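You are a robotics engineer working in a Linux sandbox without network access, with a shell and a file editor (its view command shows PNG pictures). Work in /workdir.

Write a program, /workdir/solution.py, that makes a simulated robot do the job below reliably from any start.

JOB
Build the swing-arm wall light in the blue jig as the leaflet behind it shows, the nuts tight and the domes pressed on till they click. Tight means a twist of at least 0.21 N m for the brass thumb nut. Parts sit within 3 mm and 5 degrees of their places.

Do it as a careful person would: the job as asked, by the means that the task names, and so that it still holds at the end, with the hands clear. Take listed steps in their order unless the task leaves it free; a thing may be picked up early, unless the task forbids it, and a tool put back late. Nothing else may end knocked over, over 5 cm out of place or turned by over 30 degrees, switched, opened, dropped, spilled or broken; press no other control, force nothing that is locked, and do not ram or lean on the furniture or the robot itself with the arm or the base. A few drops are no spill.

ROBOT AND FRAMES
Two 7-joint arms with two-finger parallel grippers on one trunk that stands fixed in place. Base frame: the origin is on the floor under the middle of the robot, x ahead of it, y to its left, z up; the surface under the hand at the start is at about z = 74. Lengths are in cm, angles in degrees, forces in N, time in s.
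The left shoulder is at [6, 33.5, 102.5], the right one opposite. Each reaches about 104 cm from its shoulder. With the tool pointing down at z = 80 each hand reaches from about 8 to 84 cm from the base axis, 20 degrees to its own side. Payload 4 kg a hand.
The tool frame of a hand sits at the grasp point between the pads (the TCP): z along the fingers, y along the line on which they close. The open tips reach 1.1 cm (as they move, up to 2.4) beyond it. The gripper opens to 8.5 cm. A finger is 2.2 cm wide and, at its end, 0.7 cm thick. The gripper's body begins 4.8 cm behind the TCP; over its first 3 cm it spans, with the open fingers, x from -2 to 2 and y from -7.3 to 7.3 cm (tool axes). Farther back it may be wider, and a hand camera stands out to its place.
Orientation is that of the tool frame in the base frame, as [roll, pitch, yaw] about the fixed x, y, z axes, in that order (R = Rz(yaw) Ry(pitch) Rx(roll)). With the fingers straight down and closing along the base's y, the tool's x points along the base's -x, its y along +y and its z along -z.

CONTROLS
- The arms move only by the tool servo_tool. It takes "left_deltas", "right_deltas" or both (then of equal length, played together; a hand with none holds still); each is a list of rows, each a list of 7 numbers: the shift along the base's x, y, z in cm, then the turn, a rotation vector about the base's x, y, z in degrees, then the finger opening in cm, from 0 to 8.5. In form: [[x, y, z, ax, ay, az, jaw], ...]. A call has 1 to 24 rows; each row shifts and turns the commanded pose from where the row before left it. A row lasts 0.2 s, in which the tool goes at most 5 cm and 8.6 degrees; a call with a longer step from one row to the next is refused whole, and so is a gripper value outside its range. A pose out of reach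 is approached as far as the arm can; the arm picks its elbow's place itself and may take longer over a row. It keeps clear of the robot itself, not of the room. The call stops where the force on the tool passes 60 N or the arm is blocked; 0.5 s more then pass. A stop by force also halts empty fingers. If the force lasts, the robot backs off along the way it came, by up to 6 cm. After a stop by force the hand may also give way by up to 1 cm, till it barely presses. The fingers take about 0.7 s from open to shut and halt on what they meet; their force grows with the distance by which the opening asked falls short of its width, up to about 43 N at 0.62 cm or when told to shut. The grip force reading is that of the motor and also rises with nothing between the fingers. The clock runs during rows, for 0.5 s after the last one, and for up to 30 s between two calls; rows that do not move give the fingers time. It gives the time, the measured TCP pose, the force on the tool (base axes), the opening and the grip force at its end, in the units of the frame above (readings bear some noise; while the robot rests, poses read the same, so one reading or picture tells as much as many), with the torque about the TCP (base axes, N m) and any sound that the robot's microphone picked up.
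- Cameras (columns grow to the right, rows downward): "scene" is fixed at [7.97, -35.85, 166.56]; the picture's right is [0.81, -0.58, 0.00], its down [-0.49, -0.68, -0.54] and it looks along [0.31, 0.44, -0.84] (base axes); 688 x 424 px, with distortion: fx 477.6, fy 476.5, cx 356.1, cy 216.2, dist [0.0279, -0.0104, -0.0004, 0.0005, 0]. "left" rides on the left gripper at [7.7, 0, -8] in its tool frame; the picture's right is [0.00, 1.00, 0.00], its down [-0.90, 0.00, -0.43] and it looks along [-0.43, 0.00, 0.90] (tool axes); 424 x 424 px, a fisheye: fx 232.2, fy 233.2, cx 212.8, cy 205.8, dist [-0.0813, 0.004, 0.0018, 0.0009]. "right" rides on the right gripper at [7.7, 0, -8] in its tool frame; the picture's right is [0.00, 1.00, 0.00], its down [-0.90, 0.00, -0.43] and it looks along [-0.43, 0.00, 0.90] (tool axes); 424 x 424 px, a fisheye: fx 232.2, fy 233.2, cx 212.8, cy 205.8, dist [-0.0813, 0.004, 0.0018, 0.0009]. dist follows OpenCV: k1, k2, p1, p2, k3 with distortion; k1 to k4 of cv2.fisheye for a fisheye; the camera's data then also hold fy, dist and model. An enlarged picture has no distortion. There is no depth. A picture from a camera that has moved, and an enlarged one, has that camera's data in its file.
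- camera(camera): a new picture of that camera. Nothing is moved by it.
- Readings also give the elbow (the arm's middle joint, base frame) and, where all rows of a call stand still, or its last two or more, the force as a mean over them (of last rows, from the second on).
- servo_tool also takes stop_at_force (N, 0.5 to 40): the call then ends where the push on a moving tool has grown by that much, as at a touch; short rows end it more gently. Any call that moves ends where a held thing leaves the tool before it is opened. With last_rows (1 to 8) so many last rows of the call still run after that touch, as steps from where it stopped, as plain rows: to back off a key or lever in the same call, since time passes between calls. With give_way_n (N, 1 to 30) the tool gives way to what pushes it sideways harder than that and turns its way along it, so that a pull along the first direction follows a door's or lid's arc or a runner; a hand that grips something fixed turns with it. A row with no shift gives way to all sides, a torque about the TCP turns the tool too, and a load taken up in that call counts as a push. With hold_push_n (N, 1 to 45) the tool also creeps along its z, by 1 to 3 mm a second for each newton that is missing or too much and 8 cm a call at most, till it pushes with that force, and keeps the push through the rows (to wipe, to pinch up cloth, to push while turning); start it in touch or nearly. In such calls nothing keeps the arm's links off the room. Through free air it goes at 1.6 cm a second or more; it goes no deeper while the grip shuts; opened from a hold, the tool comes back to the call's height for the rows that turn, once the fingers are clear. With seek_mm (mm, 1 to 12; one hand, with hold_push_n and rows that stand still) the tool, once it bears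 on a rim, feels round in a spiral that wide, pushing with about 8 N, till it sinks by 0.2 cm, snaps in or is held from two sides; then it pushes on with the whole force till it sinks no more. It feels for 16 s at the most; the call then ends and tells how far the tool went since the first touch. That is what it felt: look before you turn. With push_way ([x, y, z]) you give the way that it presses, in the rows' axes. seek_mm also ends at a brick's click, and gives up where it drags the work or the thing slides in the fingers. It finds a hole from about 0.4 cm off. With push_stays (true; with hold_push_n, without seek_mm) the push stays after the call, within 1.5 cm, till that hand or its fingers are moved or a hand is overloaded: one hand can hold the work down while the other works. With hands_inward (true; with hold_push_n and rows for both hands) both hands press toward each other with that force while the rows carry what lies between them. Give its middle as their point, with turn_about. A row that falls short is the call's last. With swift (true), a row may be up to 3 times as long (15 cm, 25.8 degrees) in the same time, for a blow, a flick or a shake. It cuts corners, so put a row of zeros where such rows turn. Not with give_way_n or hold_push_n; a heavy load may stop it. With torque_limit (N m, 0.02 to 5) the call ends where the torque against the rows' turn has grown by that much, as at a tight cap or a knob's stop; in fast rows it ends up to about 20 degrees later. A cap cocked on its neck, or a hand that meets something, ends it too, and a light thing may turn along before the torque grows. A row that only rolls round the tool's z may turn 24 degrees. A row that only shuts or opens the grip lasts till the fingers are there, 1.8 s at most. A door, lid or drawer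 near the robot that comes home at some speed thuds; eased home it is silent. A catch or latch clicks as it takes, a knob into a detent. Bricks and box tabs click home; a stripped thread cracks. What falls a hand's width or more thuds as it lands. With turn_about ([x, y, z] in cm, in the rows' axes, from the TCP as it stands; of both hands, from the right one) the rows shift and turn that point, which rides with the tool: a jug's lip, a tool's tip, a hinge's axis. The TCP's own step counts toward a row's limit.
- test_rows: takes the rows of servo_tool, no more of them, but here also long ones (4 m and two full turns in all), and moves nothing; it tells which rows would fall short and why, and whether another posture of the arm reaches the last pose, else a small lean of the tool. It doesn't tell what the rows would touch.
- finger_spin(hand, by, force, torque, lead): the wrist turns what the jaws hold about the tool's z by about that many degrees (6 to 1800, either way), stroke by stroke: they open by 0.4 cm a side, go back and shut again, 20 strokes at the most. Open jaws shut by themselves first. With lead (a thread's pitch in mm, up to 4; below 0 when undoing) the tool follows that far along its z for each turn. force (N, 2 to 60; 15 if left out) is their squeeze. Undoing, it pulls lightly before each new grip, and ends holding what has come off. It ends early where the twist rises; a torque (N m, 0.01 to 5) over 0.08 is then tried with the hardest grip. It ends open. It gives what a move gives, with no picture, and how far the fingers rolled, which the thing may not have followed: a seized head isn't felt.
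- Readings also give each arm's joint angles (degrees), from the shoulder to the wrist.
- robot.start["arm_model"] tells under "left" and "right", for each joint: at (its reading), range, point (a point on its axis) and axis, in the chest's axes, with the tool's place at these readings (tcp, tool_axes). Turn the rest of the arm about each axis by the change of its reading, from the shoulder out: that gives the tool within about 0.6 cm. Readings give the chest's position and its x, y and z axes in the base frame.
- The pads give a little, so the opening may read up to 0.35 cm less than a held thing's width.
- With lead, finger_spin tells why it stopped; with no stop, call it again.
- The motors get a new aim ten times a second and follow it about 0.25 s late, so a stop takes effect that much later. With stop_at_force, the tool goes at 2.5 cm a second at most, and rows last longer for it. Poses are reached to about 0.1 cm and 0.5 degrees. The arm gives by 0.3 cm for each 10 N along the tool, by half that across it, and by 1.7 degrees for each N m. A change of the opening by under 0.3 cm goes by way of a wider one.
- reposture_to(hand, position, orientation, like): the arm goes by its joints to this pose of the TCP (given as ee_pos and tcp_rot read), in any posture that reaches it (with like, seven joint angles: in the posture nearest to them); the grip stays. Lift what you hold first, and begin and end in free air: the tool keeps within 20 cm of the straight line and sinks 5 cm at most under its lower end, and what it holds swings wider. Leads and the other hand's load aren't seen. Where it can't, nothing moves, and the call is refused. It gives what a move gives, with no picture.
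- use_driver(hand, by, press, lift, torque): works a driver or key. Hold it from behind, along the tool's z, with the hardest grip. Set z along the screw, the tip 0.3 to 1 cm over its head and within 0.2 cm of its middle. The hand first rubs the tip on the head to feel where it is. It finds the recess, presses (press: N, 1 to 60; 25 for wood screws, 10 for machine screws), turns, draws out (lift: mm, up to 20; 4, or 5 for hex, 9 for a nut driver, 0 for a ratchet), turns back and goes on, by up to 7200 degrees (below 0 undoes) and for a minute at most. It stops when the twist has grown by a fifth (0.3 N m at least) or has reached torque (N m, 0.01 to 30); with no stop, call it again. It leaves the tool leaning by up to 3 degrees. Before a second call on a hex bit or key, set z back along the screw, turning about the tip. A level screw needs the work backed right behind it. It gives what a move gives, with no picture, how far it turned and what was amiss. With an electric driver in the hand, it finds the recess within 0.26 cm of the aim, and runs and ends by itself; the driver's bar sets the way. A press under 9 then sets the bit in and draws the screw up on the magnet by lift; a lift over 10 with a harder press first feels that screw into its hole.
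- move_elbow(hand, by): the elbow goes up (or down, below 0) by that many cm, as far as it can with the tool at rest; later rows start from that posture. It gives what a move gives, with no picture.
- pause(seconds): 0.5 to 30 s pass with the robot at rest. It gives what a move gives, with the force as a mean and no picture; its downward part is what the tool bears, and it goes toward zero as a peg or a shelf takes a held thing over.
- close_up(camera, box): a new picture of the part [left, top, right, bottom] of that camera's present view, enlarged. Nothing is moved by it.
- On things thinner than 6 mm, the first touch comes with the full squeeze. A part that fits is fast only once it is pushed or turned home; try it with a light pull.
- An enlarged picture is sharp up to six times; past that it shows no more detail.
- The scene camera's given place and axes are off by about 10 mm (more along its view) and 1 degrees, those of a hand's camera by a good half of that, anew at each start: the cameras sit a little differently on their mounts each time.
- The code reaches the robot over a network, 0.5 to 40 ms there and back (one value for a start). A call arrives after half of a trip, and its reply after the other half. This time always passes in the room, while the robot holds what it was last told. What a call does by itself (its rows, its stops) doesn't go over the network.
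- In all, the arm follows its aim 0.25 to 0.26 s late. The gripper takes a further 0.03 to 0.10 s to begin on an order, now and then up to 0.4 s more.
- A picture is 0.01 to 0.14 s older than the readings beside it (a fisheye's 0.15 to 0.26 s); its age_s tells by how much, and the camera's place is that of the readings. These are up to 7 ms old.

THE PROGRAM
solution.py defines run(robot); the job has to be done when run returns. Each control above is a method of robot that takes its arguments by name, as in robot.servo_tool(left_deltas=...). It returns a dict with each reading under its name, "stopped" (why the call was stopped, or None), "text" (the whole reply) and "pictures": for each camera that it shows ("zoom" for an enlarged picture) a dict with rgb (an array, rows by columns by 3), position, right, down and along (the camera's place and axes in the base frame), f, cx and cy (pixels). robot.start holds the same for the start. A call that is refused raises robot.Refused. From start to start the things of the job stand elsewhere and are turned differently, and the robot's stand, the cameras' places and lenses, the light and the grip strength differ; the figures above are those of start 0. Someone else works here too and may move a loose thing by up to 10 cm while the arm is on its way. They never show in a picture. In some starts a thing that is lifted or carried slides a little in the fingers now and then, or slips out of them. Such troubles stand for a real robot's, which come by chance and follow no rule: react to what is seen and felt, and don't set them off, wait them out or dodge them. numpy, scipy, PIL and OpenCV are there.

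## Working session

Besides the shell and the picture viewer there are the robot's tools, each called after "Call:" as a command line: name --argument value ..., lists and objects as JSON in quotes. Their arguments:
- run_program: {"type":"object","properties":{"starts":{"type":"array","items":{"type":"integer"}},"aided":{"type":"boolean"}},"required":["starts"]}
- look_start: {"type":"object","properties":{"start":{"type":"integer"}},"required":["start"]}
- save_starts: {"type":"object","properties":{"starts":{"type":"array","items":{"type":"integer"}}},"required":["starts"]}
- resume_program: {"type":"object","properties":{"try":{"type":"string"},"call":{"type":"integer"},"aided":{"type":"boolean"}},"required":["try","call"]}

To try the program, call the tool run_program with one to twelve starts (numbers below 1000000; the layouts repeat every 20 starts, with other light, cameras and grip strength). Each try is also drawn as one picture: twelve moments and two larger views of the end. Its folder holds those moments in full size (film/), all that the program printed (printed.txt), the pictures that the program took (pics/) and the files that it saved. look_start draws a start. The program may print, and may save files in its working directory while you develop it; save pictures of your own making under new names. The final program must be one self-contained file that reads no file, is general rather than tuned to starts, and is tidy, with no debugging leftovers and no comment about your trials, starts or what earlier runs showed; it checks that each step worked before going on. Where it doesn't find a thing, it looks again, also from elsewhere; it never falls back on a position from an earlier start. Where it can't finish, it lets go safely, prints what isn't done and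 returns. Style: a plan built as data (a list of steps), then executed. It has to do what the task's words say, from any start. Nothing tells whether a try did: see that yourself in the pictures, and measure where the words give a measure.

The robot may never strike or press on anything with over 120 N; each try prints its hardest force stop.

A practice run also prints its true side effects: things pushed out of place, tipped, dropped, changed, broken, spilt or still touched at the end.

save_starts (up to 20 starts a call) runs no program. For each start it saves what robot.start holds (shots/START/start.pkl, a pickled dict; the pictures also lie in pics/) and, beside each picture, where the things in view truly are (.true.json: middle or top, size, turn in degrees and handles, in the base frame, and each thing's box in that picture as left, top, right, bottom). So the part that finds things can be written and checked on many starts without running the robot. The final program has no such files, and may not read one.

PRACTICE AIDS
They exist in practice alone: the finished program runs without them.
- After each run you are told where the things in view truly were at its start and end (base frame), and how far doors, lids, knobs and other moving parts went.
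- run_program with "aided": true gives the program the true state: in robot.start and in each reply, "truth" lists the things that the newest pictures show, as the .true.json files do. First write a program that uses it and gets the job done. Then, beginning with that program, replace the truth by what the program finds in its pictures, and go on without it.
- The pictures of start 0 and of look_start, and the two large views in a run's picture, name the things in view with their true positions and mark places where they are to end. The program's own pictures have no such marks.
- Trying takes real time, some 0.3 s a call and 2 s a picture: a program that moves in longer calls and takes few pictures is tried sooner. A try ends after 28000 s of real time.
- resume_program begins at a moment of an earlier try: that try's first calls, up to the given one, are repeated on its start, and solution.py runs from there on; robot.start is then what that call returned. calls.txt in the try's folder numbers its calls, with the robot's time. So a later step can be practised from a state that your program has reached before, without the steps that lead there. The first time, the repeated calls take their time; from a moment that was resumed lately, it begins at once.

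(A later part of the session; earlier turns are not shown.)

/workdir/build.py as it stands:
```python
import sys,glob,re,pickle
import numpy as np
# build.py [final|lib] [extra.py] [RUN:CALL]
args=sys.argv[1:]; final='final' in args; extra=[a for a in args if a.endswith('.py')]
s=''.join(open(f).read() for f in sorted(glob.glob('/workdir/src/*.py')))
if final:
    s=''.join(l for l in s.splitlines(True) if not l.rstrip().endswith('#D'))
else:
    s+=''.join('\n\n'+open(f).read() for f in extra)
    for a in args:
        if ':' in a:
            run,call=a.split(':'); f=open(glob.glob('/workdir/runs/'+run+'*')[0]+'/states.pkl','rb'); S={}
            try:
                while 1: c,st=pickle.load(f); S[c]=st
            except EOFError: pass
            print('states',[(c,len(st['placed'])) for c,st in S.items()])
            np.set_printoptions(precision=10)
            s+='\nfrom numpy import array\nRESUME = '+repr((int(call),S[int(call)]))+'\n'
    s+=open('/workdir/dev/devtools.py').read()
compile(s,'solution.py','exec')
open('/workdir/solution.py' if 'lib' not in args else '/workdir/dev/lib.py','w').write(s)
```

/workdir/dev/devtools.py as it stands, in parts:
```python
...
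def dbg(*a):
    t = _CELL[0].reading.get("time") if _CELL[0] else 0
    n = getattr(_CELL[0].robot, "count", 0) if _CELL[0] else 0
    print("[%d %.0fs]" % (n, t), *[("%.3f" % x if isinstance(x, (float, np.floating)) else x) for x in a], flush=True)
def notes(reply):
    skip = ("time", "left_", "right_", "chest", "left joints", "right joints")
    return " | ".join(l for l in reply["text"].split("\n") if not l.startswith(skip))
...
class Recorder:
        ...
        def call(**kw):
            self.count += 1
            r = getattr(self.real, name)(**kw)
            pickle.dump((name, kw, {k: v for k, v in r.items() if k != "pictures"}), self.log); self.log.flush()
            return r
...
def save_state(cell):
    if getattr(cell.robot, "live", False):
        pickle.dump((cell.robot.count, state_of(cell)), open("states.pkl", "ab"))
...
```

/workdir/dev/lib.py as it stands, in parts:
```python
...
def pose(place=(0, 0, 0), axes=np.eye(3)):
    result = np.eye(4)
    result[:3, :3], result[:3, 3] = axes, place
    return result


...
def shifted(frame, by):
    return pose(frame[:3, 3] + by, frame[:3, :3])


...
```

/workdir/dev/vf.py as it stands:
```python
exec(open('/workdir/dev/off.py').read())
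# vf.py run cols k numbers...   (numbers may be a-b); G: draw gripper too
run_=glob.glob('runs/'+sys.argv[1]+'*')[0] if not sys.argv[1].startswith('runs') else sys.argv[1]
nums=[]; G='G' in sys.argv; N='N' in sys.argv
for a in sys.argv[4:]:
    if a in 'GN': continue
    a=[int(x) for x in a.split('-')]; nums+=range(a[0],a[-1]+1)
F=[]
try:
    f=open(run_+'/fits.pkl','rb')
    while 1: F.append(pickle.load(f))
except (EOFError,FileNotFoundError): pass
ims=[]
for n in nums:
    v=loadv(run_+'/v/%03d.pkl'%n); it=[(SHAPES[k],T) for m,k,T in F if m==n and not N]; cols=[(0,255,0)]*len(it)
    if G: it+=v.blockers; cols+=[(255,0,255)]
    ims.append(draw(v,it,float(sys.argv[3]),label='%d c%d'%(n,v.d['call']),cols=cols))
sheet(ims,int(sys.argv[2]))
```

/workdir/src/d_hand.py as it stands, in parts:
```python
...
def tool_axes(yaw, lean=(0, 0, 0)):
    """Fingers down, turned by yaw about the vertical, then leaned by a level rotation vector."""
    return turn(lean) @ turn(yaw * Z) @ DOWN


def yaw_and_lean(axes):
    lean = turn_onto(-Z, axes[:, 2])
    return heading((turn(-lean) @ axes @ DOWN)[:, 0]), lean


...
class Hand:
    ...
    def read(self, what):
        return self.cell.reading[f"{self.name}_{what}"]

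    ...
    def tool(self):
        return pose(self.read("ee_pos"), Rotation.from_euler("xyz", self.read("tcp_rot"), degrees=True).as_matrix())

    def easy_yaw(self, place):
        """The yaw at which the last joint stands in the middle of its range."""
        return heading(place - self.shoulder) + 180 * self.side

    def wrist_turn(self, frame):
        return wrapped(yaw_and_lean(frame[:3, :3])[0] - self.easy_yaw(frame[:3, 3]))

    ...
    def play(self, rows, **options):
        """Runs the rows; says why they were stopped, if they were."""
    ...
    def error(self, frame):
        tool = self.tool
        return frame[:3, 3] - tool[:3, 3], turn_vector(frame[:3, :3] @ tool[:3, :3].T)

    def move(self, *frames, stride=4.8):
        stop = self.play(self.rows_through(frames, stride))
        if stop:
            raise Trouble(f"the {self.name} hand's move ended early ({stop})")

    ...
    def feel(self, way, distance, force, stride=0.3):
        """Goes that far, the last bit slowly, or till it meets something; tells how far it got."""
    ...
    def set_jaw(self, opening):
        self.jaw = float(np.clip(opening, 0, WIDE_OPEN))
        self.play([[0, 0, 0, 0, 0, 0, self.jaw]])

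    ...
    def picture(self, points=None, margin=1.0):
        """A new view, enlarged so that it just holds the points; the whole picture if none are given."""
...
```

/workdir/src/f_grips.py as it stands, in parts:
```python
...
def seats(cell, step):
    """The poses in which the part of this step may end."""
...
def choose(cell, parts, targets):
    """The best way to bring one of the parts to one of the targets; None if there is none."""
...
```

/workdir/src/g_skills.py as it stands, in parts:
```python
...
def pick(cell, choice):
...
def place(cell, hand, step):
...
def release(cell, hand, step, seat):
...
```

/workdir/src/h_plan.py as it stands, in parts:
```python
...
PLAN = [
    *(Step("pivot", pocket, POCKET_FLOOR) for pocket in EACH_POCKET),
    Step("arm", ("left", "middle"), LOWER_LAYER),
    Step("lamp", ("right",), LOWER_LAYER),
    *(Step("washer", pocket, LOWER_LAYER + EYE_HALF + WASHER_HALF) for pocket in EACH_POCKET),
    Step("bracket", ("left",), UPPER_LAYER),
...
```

```bash
cd /workdir; grep -v -e settled -e free runs/013_start0/printed.txt | head -52 | cut -c1-170; python3 dev/vf.py 013_start0 4 1.1 503 504 507 508 519 520 526 527-531
```

```text
[145 194s] STEP Step(kind='lamp', pockets=('right',), height=4.12) right [ 47.49 -28.51  77.08] 6.328 6.600 (np.float64(-40.0), array([-6.43, -7.66,  0.  ]))
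[149 202s]    track lamp [ 47.5  -28.46  77.08] 27.221 -126.339 0.827
[152 204s]    track lamp [ 47.49 -28.47  77.06] 27.121 -126.354 0.893
[157 211s]    gripped lamp 4.560 42.100 [ 0.06  0.11 -0.04] [-0.19  0.21 -0.15] [0.2, -0.2, -0.5]
[161 217s]    held lamp moved [-0.12  0.02  0.09] [-0.03  0.29  0.01] 0.758
[161 217s]    pivot right [ 0.11 -0.07  0.  ] 0.864
[164 225s]    short: right [-0.02  0.2  -0.08] [ 0.29 -0.09  0.  ] [25.8, 43.3, -15.0, 92.5, 28.3, 46.7, 84.0] stopped in row 24 (right hand): the force on the tool chang
[164 225s]    lowered lamp left 0.025 [-0.02  0.03] [-0.3, 0.3, 1.0]
[168 228s]    placed Step(kind='lamp', pockets=('right',), height=4.12) [ 0.02 -0.02  0.13] [-0.06  0.46 -0.38] 0.917
[168 228s] STEP Step(kind='washer', pockets=('right',), height=5.220000000000001) right [36.98 13.39 76.64] 4.827 6.000 (np.float64(-120.00000000000001), array([ 0., -0.,
[171 232s]    track washer [37.   13.37 76.64] 0.000 -1.791 0.920
[174 234s]    track washer [37.01 13.38 76.64] 0.000 -2.335 0.970
[178 240s]    gripped washer 3.910 42.600 [-0.06 -0.01 -0.11] [ 0.31 -0.08  0.06] [0.4, -0.1, -0.1]
[182 245s]    held washer moved [ 0.01  0.02 -0.06] [-0.28 -0.08 -0.02] 0.787
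[182 245s]    pivot right [-0.03 -0.03  0.  ] 0.683
[185 251s]    short: right [-0.04 -0.04 -0.49] [ 0.1  -0.08 -0.1 ] [26.7, 42.4, -3.4, 87.4, 2.8, 50.9, 29.1] stopped in row 19 (right hand): the force on the tool changed
[185 251s]    lowered washer left 0.203 [-0.11  0.02] [-0.6, -0.3, 0.4]
[189 254s]    placed Step(kind='washer', pockets=('right',), height=5.220000000000001) [0.05 0.04 0.18] [-0.1  -0.04 -0.01] 0.753
[189 254s] STEP Step(kind='washer', pockets=('left',), height=5.220000000000001) left [36.98 28.   76.64] 2.930 6.000 (np.float64(165.0), array([ 0., -0.,  0.]))
[193 262s]    track washer [36.93 28.   76.64] 0.000 -0.392 0.978
[196 264s]    track washer [36.93 28.01 76.64] 0.000 -0.417 0.927
[201 271s]    gripped washer 3.980 42.900 [ 0.01  0.08 -0.12] [ 0.15  0.17 -0.12] [0.0, 0.1, -0.5]
[205 275s]    held washer moved [-0.03 -0.01 -0.08] [-0.83  1.81 -0.04] 0.841
[205 275s]    pivot left [ 0.02  0.05 -0.  ] 0.399
[208 281s]    short: left [ 0.13  0.22 -0.33] [ 0.05 -0.38  0.62] [21.1, 37.6, 19.8, 99.7, -15.1, 47.2, 20.8] stopped in row 19 (left hand): the force on the tool changed
[208 281s]    lowered washer left 0.252 [0.01 0.09] [-3.5, -0.7, 2.1]
[212 285s]    placed Step(kind='washer', pockets=('left',), height=5.220000000000001) [ 0.   -0.15  0.12] [ 0.01  0.13 -0.01] 0.964
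[212 285s] STEP Step(kind='washer', pockets=('middle',), height=5.220000000000001) left [36.99 20.7  76.64] 4.880 6.000 (np.float64(165.0), array([ 0., -0.,  0.]))
[215 288s]    track washer [36.94 20.71 76.64] 0.000 -1.005 0.975
[218 290s]    track washer [36.93 20.72 76.64] 0.000 -1.163 0.920
[221 295s]    gripped washer 3.980 42.000 [-0.12 -0.   -0.08] [-0.2   0.37 -0.06] [-0.3, 0.4, 0.0]
[225 300s]    held washer moved [-0.04 -0.03  0.03] [-0.65  0.5   0.01] 0.827
[225 300s]    pivot middle [-0.09 -0.05  0.  ] 0.825
[228 303s]    short: left [-0.1  -0.02 -3.79] [-0.38  0.35 -0.51] [34.0, 47.6, 19.3, 70.4, -14.3, 64.7, 0.2] stopped in row 6 (left hand): the force on the tool changed b
[228 303s]    lowered washer left 3.608 [-0.03  0.05] [-0.9, 0.3, 1.4]
[232 306s]    placed Step(kind='washer', pockets=('middle',), height=5.220000000000001) [-0.01  0.05  0.1 ] [-0.01  0.04  0.01] 0.969
[232 306s] STEP Step(kind='bracket', pockets=('left',), height=6.32) left [57.59 49.4  76.48] 6.031 6.600 (np.float64(-149.99999999999997), array([ 0., -0.,  0.]))
[235 310s]    track bracket [57.57 49.47 76.53] 17.517 -120.662 0.870
[238 312s]    track bracket [57.57 49.48 76.52] 17.388 -120.733 0.856
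[242 318s]    gripped bracket 4.520 42.500 [-0.22  0.11 -0.11] [ 0.15 -0.   -0.07] [-0.3, 0.1, -0.1]
[246 325s]    held bracket moved [ 0.08 -0.01 -0.02] [0.4  0.68 1.99] 0.768
[246 325s]    pivot left [ 0.01 -0.1   0.  ] 0.486
[248 330s]    short: left [-0.02  0.01 -0.49] [ 0.19 -0.08  0.33] [24.5, 37.0, 26.6, 101.2, -22.6, 47.4, -17.9] stopped in row 18 (left hand): the force on the tool chang
[248 330s]    lowered bracket left 0.078 [-0.02  0.01] [-2.4, -2.2, 0.4]
[252 333s]    placed Step(kind='bracket', pockets=('left',), height=6.32) [ 0.01 -0.01  0.05] [-0.07  0.2  -0.43] 0.802
[252 333s] STEP Step(kind='arm', pockets=('right', 'middle'), height=6.32) right [ 50.3  -17.    76.14] 4.000 5.600 (np.float64(180.0), array([ 0., -0.,  0.]))
[256 339s]    track arm [ 50.33 -16.98  76.14] 0.000 -0.097 0.941
[259 342s]    track arm [ 50.31 -16.98  76.14] 0.000 -0.006 0.943
[264 349s]    gripped arm 3.600 42.400 [ 0.01 -0.02 -0.14] [-0.    0.    0.29] [-0.1, 0.3, -0.4]
[268 354s]    held arm moved [ 0.   -0.02 -0.07] [-0.44 -0.51  0.26] 0.877
[268 354s]    pivot right [ 0.03  0.03 -0.  ] 0.104
[268 354s]    pivot middle [0. 0. 0.] 0
```

View /workdir/view/v.png

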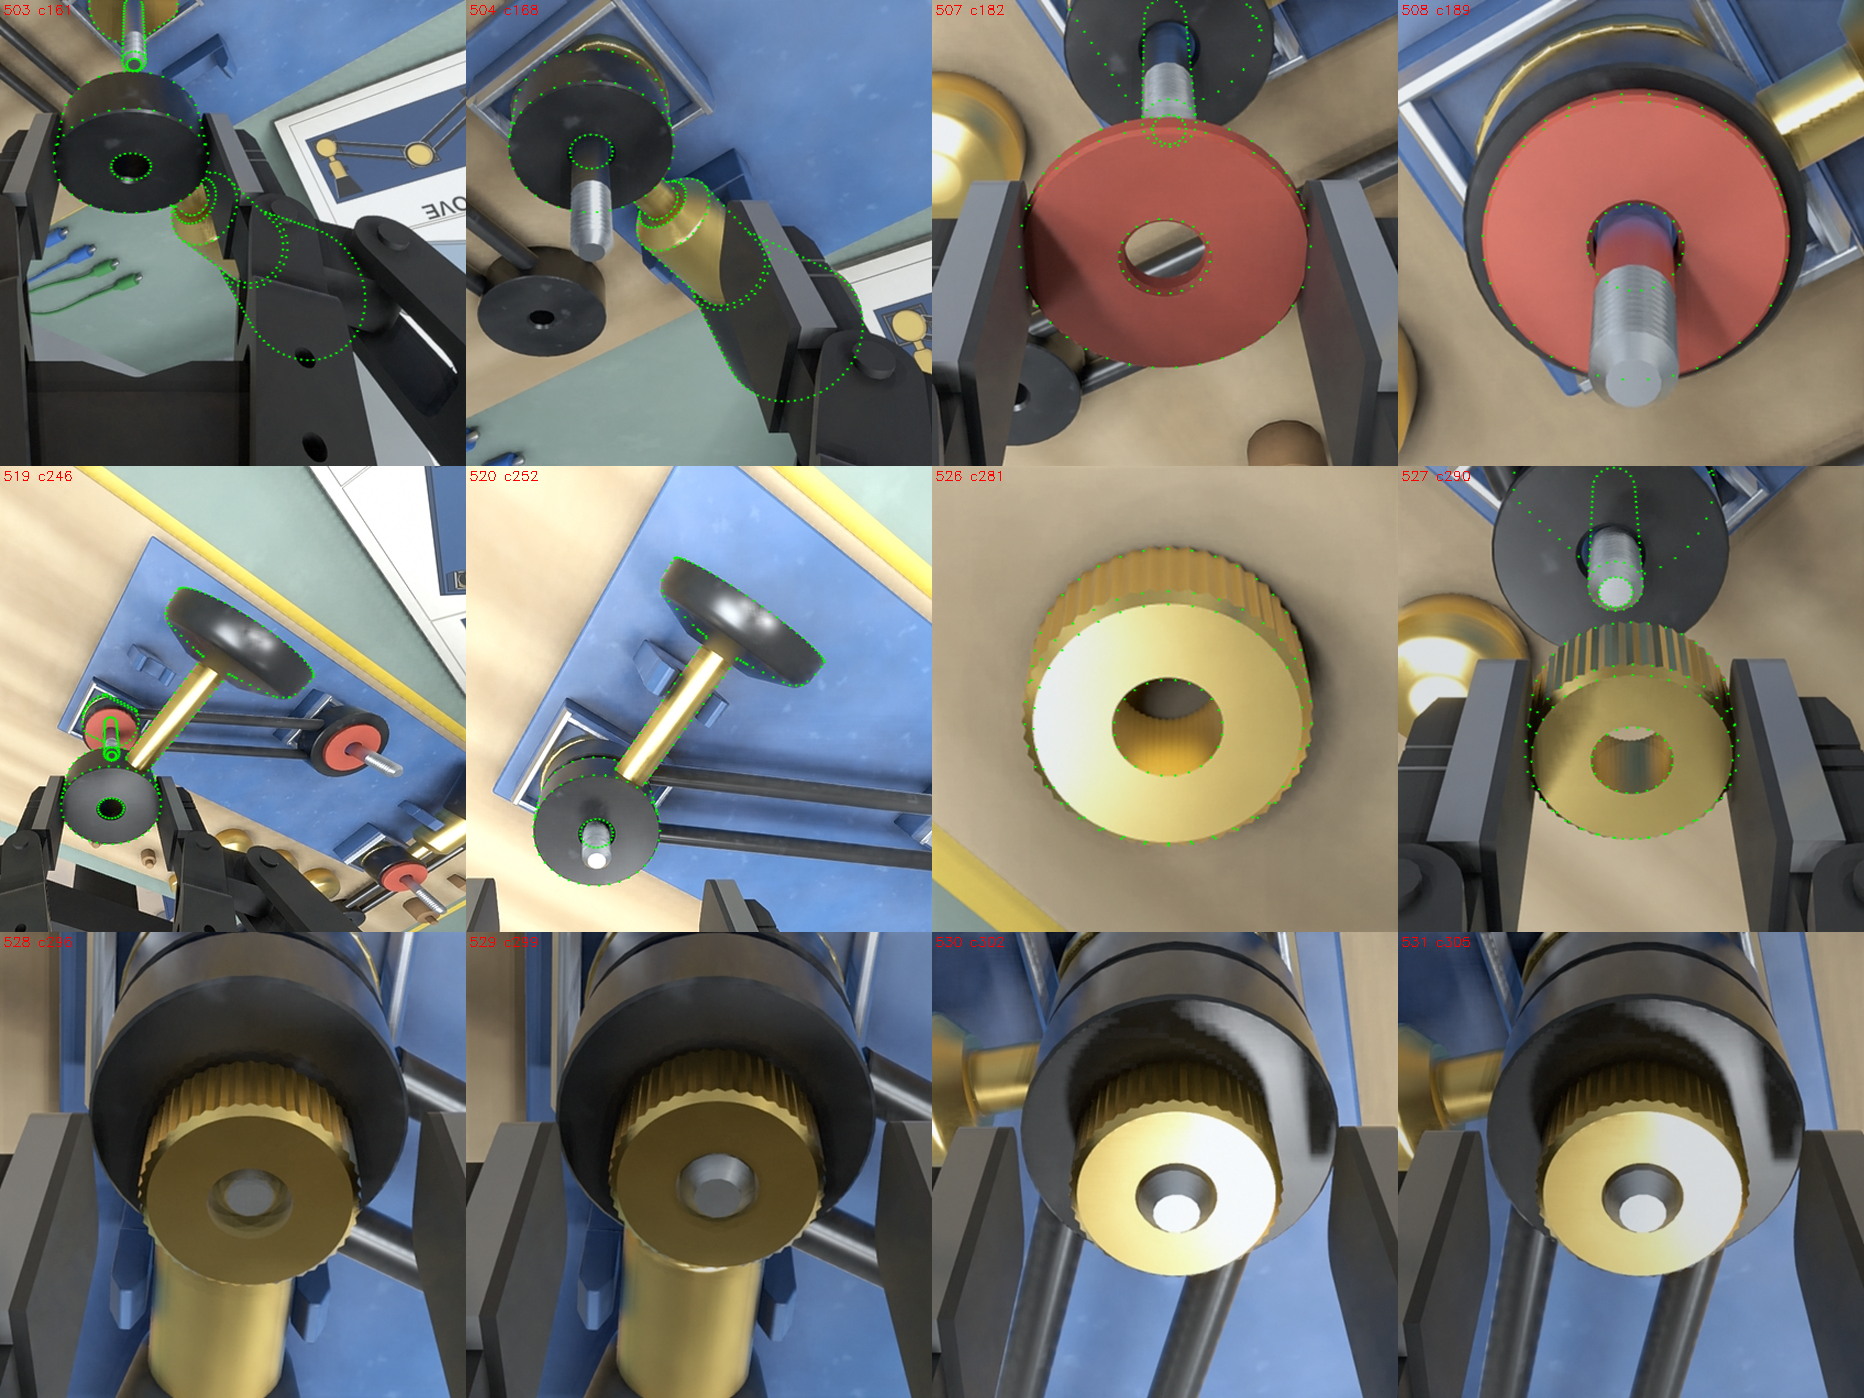

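```bash
cd /workdir; cat > dev/x_p4.py <<'E'
def show(h,tag):
    r=h.cell.reading
    dbg(tag,h.tool[:3,3],'err',*h.error(h.aim),'F',h.read('force'),'T',h.read('wrist_torque'),'jaw',h.read('opening'),h.read('grasp_force'),'J7',h.read('joint angles')[6],notes(r)[:200])
def resumed(cell):
    hand=cell.hands[1]; step=PLAN[10]; part=hand.load
    seat=seats(cell,step)[0]
    centre=hand.tool[:3,3].copy(); centre[:2]=seat[:2,3]; show(hand,'start')
    hand.set_jaw(3.6); hand.load=None
    easy=hand.easy_yaw(centre)
    hand.move(pose(centre,tool_axes(yaw_and_lean(hand.aim[:3,:3])[0])))
    def roll(to,**kw):
        by=to-hand.wrist_turn(hand.aim); n=int(np.ceil(abs(by)/23.9))
        return hand.play([[0,0,0,*(-by/n*hand.aim[:3,2]),hand.jaw]]*n,**kw)
    for k in range(12):
        roll(155); show(hand,'back')
        centre[2]=max(centre[2]-0.13,seat[2,3]+2.1)
        hand.move(pose(centre,tool_axes(easy+155)))
        hand.set_jaw(2.55); show(hand,'grip')
        stop=roll(-155,torque_limit=0.1); show(hand,'rolled')
        hand.set_jaw(3.6)
        if stop: break
    hand.picture([seat[:3,3]],3)
    roll(60)
    hand.move(pose(centre,tool_axes(easy+60)))
    save_state(cell)
    r = cell.call("finger_spin", hand=hand.name, by=360, torque=0.3, lead=1.5); hand.aim=hand.tool; show(hand,'spin')
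    hand.set_jaw(2.0)
    for k in range(3):
        hand.play([[0,0,0,*(1*hand.aim[:3,2]),hand.jaw]]*4+[[0]*6+[hand.jaw]]*3,torque_limit=0.3); show(hand,'check')
    hand.set_jaw(3.8)
    hand.picture([seat[:3,3]],3)
    hand.load=part
    release(cell,hand,step,seat)
    step=PLAN[13]
    choice = choose(cell, [part for part in cell.loose if part.kind == step.kind], seats(cell, step))
    pick(cell,choice); hand=choice.hand
    seat,left=place(cell,hand,step); show(hand,'dome on'); save_state(cell)
    hand.picture([seat[:3,3]],3)
    hand.set_jaw(5.6); hand.picture([seat[:3,3]],3)
    hand.move(shifted(hand.aim,4*Z)); hand.set_jaw(0)
    top=seat[:3,3]+2.2*Z
    hand.move(pose(top+(2.4+left+.5)*Z,hand.aim[:3,:3]))
    hand.feel(-Z,1.5,4); show(hand,'touch'); print(hand.tool[2,3]-2.4-top[2])
    for k in range(8):
        hand.play([[0,0,-.1,0,0,0,0]]*2+[[0]*7]*2); show(hand,'press')
    hand.move(shifted(hand.aim,5*Z)); hand.set_jaw(8); hand.picture([seat[:3,3]],3)
E
python3 build.py dev/x_p4.py 013_start0:293; tail -2 runs/013_start0/calls.txt
```

```text
states [(145, 4), (168, 5), (189, 6), (212, 7), (232, 8), (252, 9), (275, 10), (293, 10), (305, 10)]
304 572.2 s pause
305 572.2 s close_up
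```

Call:
resume_program --try "013_start0" --call 293 --aided true

```text
start 0: the program crashed; ended at 542 s after 91 calls; force stops 0; side effects: none; picture: runs/014_start0/film.png
truly, at the start (base frame, cm): short twin-rod arm middle [50.3, 36.0, 76.1], turned -180.0 degrees; short twin-rod arm middle [50.3, -17.0, 76.1], turned -180.0 degrees; black wall bracket middle [57.6, 49.4, 76.5], turned 150.0 degrees; black lamp head middle [47.5, -28.5, 77.0], turned 143.0 degrees; flat-sided brass pivot middle [43.4, 42.3, 78.3], turned -7.0 degrees; red friction washer middle [37.0, 28.0, 76.6], turned -90.0 degrees; flat-sided brass pivot middle [43.7, 20.7, 78.3], turned -90.0 degrees; red friction washer middle [37.0, 20.7, 76.6], turned -90.0 degrees; flat-sided brass pivot middle [43.7, 13.4, 78.3], turned -90.0 degrees; red friction washer middle [37.0, 13.4, 76.6], turned -90.0 degrees; brass thumb nut middle [34.9, 7.1, 75.8], turned 77.0 degrees; brass dome middle [43.5, 5.6, 76.3], turned -90.0 degrees; brass thumb nut middle [36.7, -1.7, 75.8], turned -90.0 degrees; brass dome middle [43.5, -1.7, 76.3], turned -90.0 degrees; brass thumb nut middle [36.7, -9.0, 75.8], turned -90.0 degrees; brass dome middle [43.5, -9.0, 76.3], turned -90.0 degrees
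truly, at the end (base frame, cm): short twin-rod arm middle [55.7, 17.8, 79.4], turned 114.0 degrees; short twin-rod arm middle [55.6, 1.2, 81.6], turned -115.0 degrees; black wall bracket middle [54.8, 26.7, 81.6], turned -90.0 degrees; black lamp head middle [56.4, -7.6, 79.4], turned -89.0 degrees; flat-sided brass pivot middle [59.5, 9.5, 81.0], turned -90.0 degrees; flat-sided brass pivot middle [51.6, 26.8, 81.0], turned -90.0 degrees; red friction washer middle [59.5, 9.6, 80.5], turned -98.0 degrees; flat-sided brass pivot middle [51.5, -7.7, 81.0], turned -92.0 degrees; red friction washer middle [51.5, -7.7, 80.5], turned -87.0 degrees; brass thumb nut middle [34.9, 7.1, 75.8], turned 77.0 degrees; brass dome middle [43.5, 5.6, 76.3], turned -90.0 degrees; brass thumb nut middle [36.7, -1.7, 75.8], turned -90.0 degrees; brass dome middle [43.5, -1.7, 76.3], turned -90.0 degrees; brass thumb nut middle [51.5, -7.7, 83.1], turned -112.0 degrees; brass dome middle [51.5, -7.7, 83.8], turned -93.0 degrees; blue pivot jig middle [56.3, 9.5, 78.6], turned -90.0 degrees
ow lies on the row's line, as far along as t
[375 530s] touch [51.49 -7.91 87.3 ] err [0. 0. 0.] [0. 0. 0.] F [-0.5, 1.8, 0.1] T [-0.01, 0.03, -0.01] jaw 0.000 34.600 J7 9.200 stopped in row 7 (right hand): the force on the tool changed by as much as was asked; the commanded pose now lies on the row's line, as far along as the tool got
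0.20442774715495204
[376 532s] press [51.53 -7.88 87.29] err [-0.04 -0.03 -0.19] [-0.   0.   0.1] F [-0.4, -1.1, 3.8] T [0.01, 0.04, -0.02] jaw 0.000 32.900 J7 9.200 
[377 533s] press [51.53 -7.87 87.29] err [-0.04 -0.04 -0.39] [0. 0. 0.] F [-2.2, -1.2, 7.3] T [-0.06, 0.07, -0.01] jaw 0.000 32.900 J7 9.200 
[378 534s] press [51.54 -7.87 87.29] err [-0.05 -0.04 -0.59] [0. 0. 0.] F [-3.3, -1.6, 11.1] T [-0.07, 0.12, 0.03] jaw 0.000 32.200 J7 9.200 
[379 535s] press [51.54 -7.87 87.28] err [-0.05 -0.04 -0.78] [-0.05  0.09 -0.  ] F [-4.0, -1.6, 14.3] T [-0.1, 0.14, 0.03] jaw 0.000 33.100 J7 9.200 
[380 537s] press [51.56 -7.84 87.3 ] err [-0.07 -0.07 -1.  ] [-0.05  0.09 -0.  ] F [-3.8, -2.7, 15.4] T [-0.11, 0.18, 0.04] jaw 0.000 33.000 J7 9.200 
[381 538s] press [51.55 -7.82 87.3 ] err [-0.06 -0.09 -1.2 ] [-0.01  0.22  0.  ] F [-3.4, -3.6, 18.4] T [-0.1, 0.13, 0.02] jaw 0.000 33.000 J7 9.100 
[382 539s] press [51.57 -7.82 87.3 ] err [-0.08 -0.09 -1.4 ] [-0.05  0.09 -0.  ] F [-6.4, -4.1, 22.0] T [-0.12, 0.22, -0.01] jaw 0.000 32.600 J7 9.200 
[383 541s]    short: right [-0.08 -0.09 -1.6 ] [-0.15  0.26 -0.  ] [36.4, 38.0, 12.9, 86.4, -9.8, 56.4, 9.2] 
[383 541s] press [51.57 -7.82 87.3 ] err [0. 0. 0.] [0. 0. 0.] F [-6.3, -3.2, 26.3] T [-0.15, 0.24, 0.01] jaw 0.000 32.800 J7 9.200 
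[384 542s]    short: right [ 0.07 -0.01  1.54] [ 0.1  -0.17  0.1 ] [36.6, 35.5, 13.1, 83.7, -8.8, 61.6, 8.3] 
Traceback (most recent call last):
  File "solution.py", line 1331, in run
    globals().get("resumed", work)(restore(rec, RESUME[1]))
    ~~~~~~~~~~~~~~~~~~~~~~~~~~~~~~^^^^^^^^^^^^^^^^^^^^^^^^^
  File "solution.py", line 1262, in resumed
    hand.move(shifted(hand.aim,5*Z)); hand.set_jaw(8); hand.picture([seat[:3,3]],3)
    ~~~~~~~~~^^^^^^^^^^^^^^^^^^^^^^^
  File "solution.py", line 674, in move
    raise Trouble(f"the {self.name} hand's move ended early ({stop})")
<run_path>.Trouble: the right hand's move ended early (fell short)
```

```bash
cd /workdir; grep -v -e settled -e free runs/014_start0/printed.txt | head -52 | cut -c1-230 | sed -e 's/err \[[^]]*\] \[[^]]*\]/~/'; ls runs/014_start0/v; python3 dev/vf.py 014_start0 4 1.1 501-508
```

```text
[293 382s] start [51.52 -7.75 86.46] ~ F [-0.7, 0.0, 0.1] T [0.05, 0.05, 0.0] jaw 2.810 42.600 J7 21.500 stopped in row 7 (right hand): the force on the tool changed by as much as was aske
[296 386s] back [51.53 -7.91 86.82] ~ F [0.2, 0.7, 0.5] T [-0.04, 0.03, 0.03] jaw 3.620 0.000 J7 118.500 
[298 388s] grip [51.44 -7.85 86.78] ~ F [1.5, 2.2, 0.0] T [0.04, -0.05, 0.04] jaw 2.800 11.600 J7 118.400 
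[299 393s] rolled [51.49 -7.77 86.65] ~ F [-0.6, -0.2, -0.5] T [0.03, 0.0, 0.03] jaw 2.800 11.000 J7 -110.500 
[301 399s] back [51.56 -7.87 86.71] ~ F [0.1, -1.1, -0.8] T [0.01, 0.0, 0.04] jaw 3.620 0.100 J7 113.000 
[303 400s] grip [51.5  -7.78 86.59] ~ F [-0.1, 0.0, 0.1] T [-0.06, -0.01, 0.01] jaw 2.810 11.300 J7 112.700 
[304 406s] rolled [51.55 -7.93 86.56] ~ F [-0.6, 1.3, -1.4] T [0.09, 0.08, 0.01] jaw 2.810 11.400 J7 -112.400 
[306 412s] back [51.54 -7.97 86.54] ~ F [0.0, 0.3, -0.6] T [-0.04, 0.03, -0.02] jaw 3.650 0.100 J7 115.600 
[308 414s] grip [51.49 -7.87 86.47] ~ F [0.4, 2.0, 0.6] T [0.02, -0.03, 0.03] jaw 2.750 8.300 J7 115.300 
[309 419s] rolled [51.5  -7.78 86.42] ~ F [-0.1, 1.1, -0.5] T [0.02, 0.02, 0.0] jaw 2.750 7.200 J7 -112.600 
[311 425s] back [51.61 -7.87 86.47] ~ F [-0.7, 0.2, 0.8] T [-0.03, 0.03, -0.01] jaw 3.610 0.000 J7 114.900 
[313 426s] grip [51.5  -7.77 86.32] ~ F [-0.2, 0.0, 0.4] T [-0.02, -0.01, 0.0] jaw 2.800 8.800 J7 114.600 
[314 431s] rolled [51.49 -7.8  86.26] ~ F [-0.1, 0.0, -0.1] T [-0.04, 0.0, 0.01] jaw 2.800 8.300 J7 -110.400 
[316 437s] back [51.49 -7.85 86.36] ~ F [0.3, -0.2, 0.3] T [0.03, 0.0, 0.02] jaw 3.610 0.100 J7 112.400 
[318 438s] grip [51.55 -7.83 86.18] ~ F [0.1, 1.4, 1.0] T [0.02, 0.01, 0.02] jaw 2.820 8.500 J7 112.300 
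[319 443s] rolled [51.49 -7.8  86.14] ~ F [0.7, 0.9, 0.2] T [-0.02, -0.03, 0.02] jaw 2.780 8.400 J7 -112.600 
[321 450s] back [51.52 -7.87 86.18] ~ F [0.4, 0.3, 0.2] T [0.0, -0.01, 0.01] jaw 3.600 0.100 J7 114.600 
[323 452s] grip [51.51 -7.81 86.1 ] ~ F [0.4, 0.9, 1.3] T [0.06, -0.02, 0.03] jaw 2.760 9.000 J7 114.500 
[324 457s] rolled [51.46 -7.81 86.06] ~ F [0.1, 0.2, 0.1] T [0.01, -0.03, -0.02] jaw 2.760 8.900 J7 -114.800 
[326 463s] back [51.5  -7.83 86.18] ~ F [0.0, 0.9, -0.6] T [-0.04, 0.01, -0.01] jaw 3.630 0.100 J7 111.300 
[328 464s] grip [51.5  -7.86 86.01] ~ F [-0.2, 2.0, 0.9] T [0.02, 0.04, 0.0] jaw 2.800 12.100 J7 111.300 
[329 470s] rolled [51.49 -7.84 85.89] ~ F [1.1, 0.5, -1.0] T [0.04, 0.03, -0.06] jaw 2.800 11.500 J7 -110.100 
[331 476s] back [51.55 -7.88 85.95] ~ F [0.1, 1.0, 0.0] T [0.0, 0.02, -0.03] jaw 3.640 0.000 J7 114.900 
[333 478s] grip [51.55 -7.79 85.84] ~ F [0.6, 0.8, -0.7] T [0.02, -0.04, 0.01] jaw 2.800 11.900 J7 114.800 
[334 479s]    short: right [ 0.1  -0.02 -0.27] [-0.01 -0.34 74.17] [1.2, 50.4, -51.5, 85.5, 41.5, 64.6, 99.5] stopped in row 3 (right hand): the torque grew by the amount asked; the commanded pose is now the measured one
[334 479s] rolled [51.45 -7.8  85.69] ~ F [0.2, 0.0, 0.0] T [0.04, -0.02, -0.13] jaw 2.780 11.700 J7 99.500 stopped in row 3 (right hand): the torque grew by the amount asked; the commanded pose is now the 
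[340 495s] spin [51.51 -7.8  85.54] ~ F [0.4, 0.5, 0.8] T [-0.04, -0.03, -0.04] jaw 4.180 0.000 J7 51.800 fingers rolled: 1.0 | strokes: 2 | stopped: the twist at the wrist rose to the torque asked for
[342 498s]    short: right [ 0.01 -0.01  0.  ] [ 0.09 -0.01 -3.5 ] [29.6, 39.4, 1.4, 86.7, -1.3, 54.1, 51.3] stopped in row 3 (right hand): the torque grew by the amount asked; the commanded pose is now the measured one
[342 498s] check [51.5  -7.79 85.54] ~ F [0.3, 1.3, 1.1] T [0.02, 0.01, -0.03] jaw 2.750 42.200 J7 51.300 stopped in row 3 (right hand): the torque grew by the amount asked; the commanded pose is now the me
[343 499s]    short: right [ 0.   -0.01  0.  ] [-0.11  0.03 -3.3 ] [29.7, 39.4, 1.6, 86.7, -1.5, 54.1, 50.7] stopped in row 3 (right hand): the torque grew by the amount asked; the commanded pose is now the measured one
[343 499s] check [51.5  -7.78 85.54] ~ F [0.5, 0.3, 0.7] T [-0.06, 0.03, 0.08] jaw 2.750 42.600 J7 50.700 stopped in row 3 (right hand): the torque grew by the amount asked; the commanded pose is now the me
[344 500s]    short: right [-0.02 -0.01  0.  ] [-0.01  0.01 -3.6 ] [29.7, 39.4, 1.6, 86.7, -1.5, 54.1, 50.3] stopped in row 3 (right hand): the torque grew by the amount asked; the commanded pose is now the measured one
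[344 500s] check [51.52 -7.77 85.54] ~ F [0.3, 0.0, 0.8] T [-0.01, 0.01, -0.08] jaw 2.750 42.600 J7 50.300 stopped in row 3 (right hand): the torque grew by the amount asked; the commanded pose is now the m
[351 504s]    placed Step(kind='nut', pockets=('right',), height=7.870000000000001) [-0.01  0.04  0.09] [-0.13  0.09 -0.01] 0.859
[354 507s]    track dome [43.47 -9.11 76.38] 0.000 3.631 0.673
[357 510s]    track dome [43.47 -9.13 76.38] 0.000 3.334 0.587
[360 515s]    gripped dome 4.510 42.500 [ 0.02 -0.05  0.11] [-0.17 -0.11 -0.07] [0.2, -0.6, 0.1]
[364 519s]    held dome moved [ 0.18  0.03 -0.23] [ 0.05 -0.09  0.01] 0.730
[364 519s]    pivot right [0. 0. 0.] 0
[366 523s]    short: right [-0.04 -0.07 -0.71] [ 0.  -0.1  0.1] [36.6, 39.8, 13.1, 87.7, -10.6, 53.7, 9.8] heard: snap | stopped in row 11 (right hand): the force on the tool changed by as much as was asked; the commanded pose now
[366 523s]    lowered dome left 0.528 [-0.04 -0.07] [0.0, -0.7, 0.6]
[366 523s] dome on [51.44 -7.81 85.09] ~ F [0.0, -0.7, 0.6] T [0.0, 0.0, 0.02] jaw 4.510 43.100 J7 9.800 heard: snap | stopped in row 11 (right hand): the force on the tool changed by as much as was asked; 
[375 530s]    short: right [ 0.06  0.09 -0.68] [-0.05  0.09 -0.  ] [36.5, 38.0, 13.0, 86.3, -9.8, 56.8, 9.2] stopped in row 7 (right hand): the force on the tool changed by as much as was asked; the commanded pose now lies on the 
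[375 530s] touch [51.49 -7.91 87.3 ] ~ F [-0.5, 1.8, 0.1] T [-0.01, 0.03, -0.01] jaw 0.000 34.600 J7 9.200 stopped in row 7 (right hand): the force on the tool changed by as much as was asked; the commanded
0.20442774715495204
[376 532s] press [51.53 -7.88 87.29] ~ F [-0.4, -1.1, 3.8] T [0.01, 0.04, -0.02] jaw 0.000 32.900 J7 9.200 
[377 533s] press [51.53 -7.87 87.29] ~ F [-2.2, -1.2, 7.3] T [-0.06, 0.07, -0.01] jaw 0.000 32.900 J7 9.200 
[378 534s] press [51.54 -7.87 87.29] ~ F [-3.3, -1.6, 11.1] T [-0.07, 0.12, 0.03] jaw 0.000 32.200 J7 9.200 
[379 535s] press [51.54 -7.87 87.28] ~ F [-4.0, -1.6, 14.3] T [-0.1, 0.14, 0.03] jaw 0.000 33.100 J7 9.200 
[380 537s] press [51.56 -7.84 87.3 ] ~ F [-3.8, -2.7, 15.4] T [-0.11, 0.18, 0.04] jaw 0.000 33.000 J7 9.200 
[381 538s] press [51.55 -7.82 87.3 ] ~ F [-3.4, -3.6, 18.4] T [-0.1, 0.13, 0.02] jaw 0.000 33.000 J7 9.100 
[382 539s] press [51.57 -7.82 87.3 ] ~ F [-6.4, -4.1, 22.0] T [-0.12, 0.22, -0.01] jaw 0.000 32.600 J7 9.200 
501.pkl
502.pkl
503.pkl
504.pkl
505.pkl
506.pkl
507.pkl
508.pkl
```

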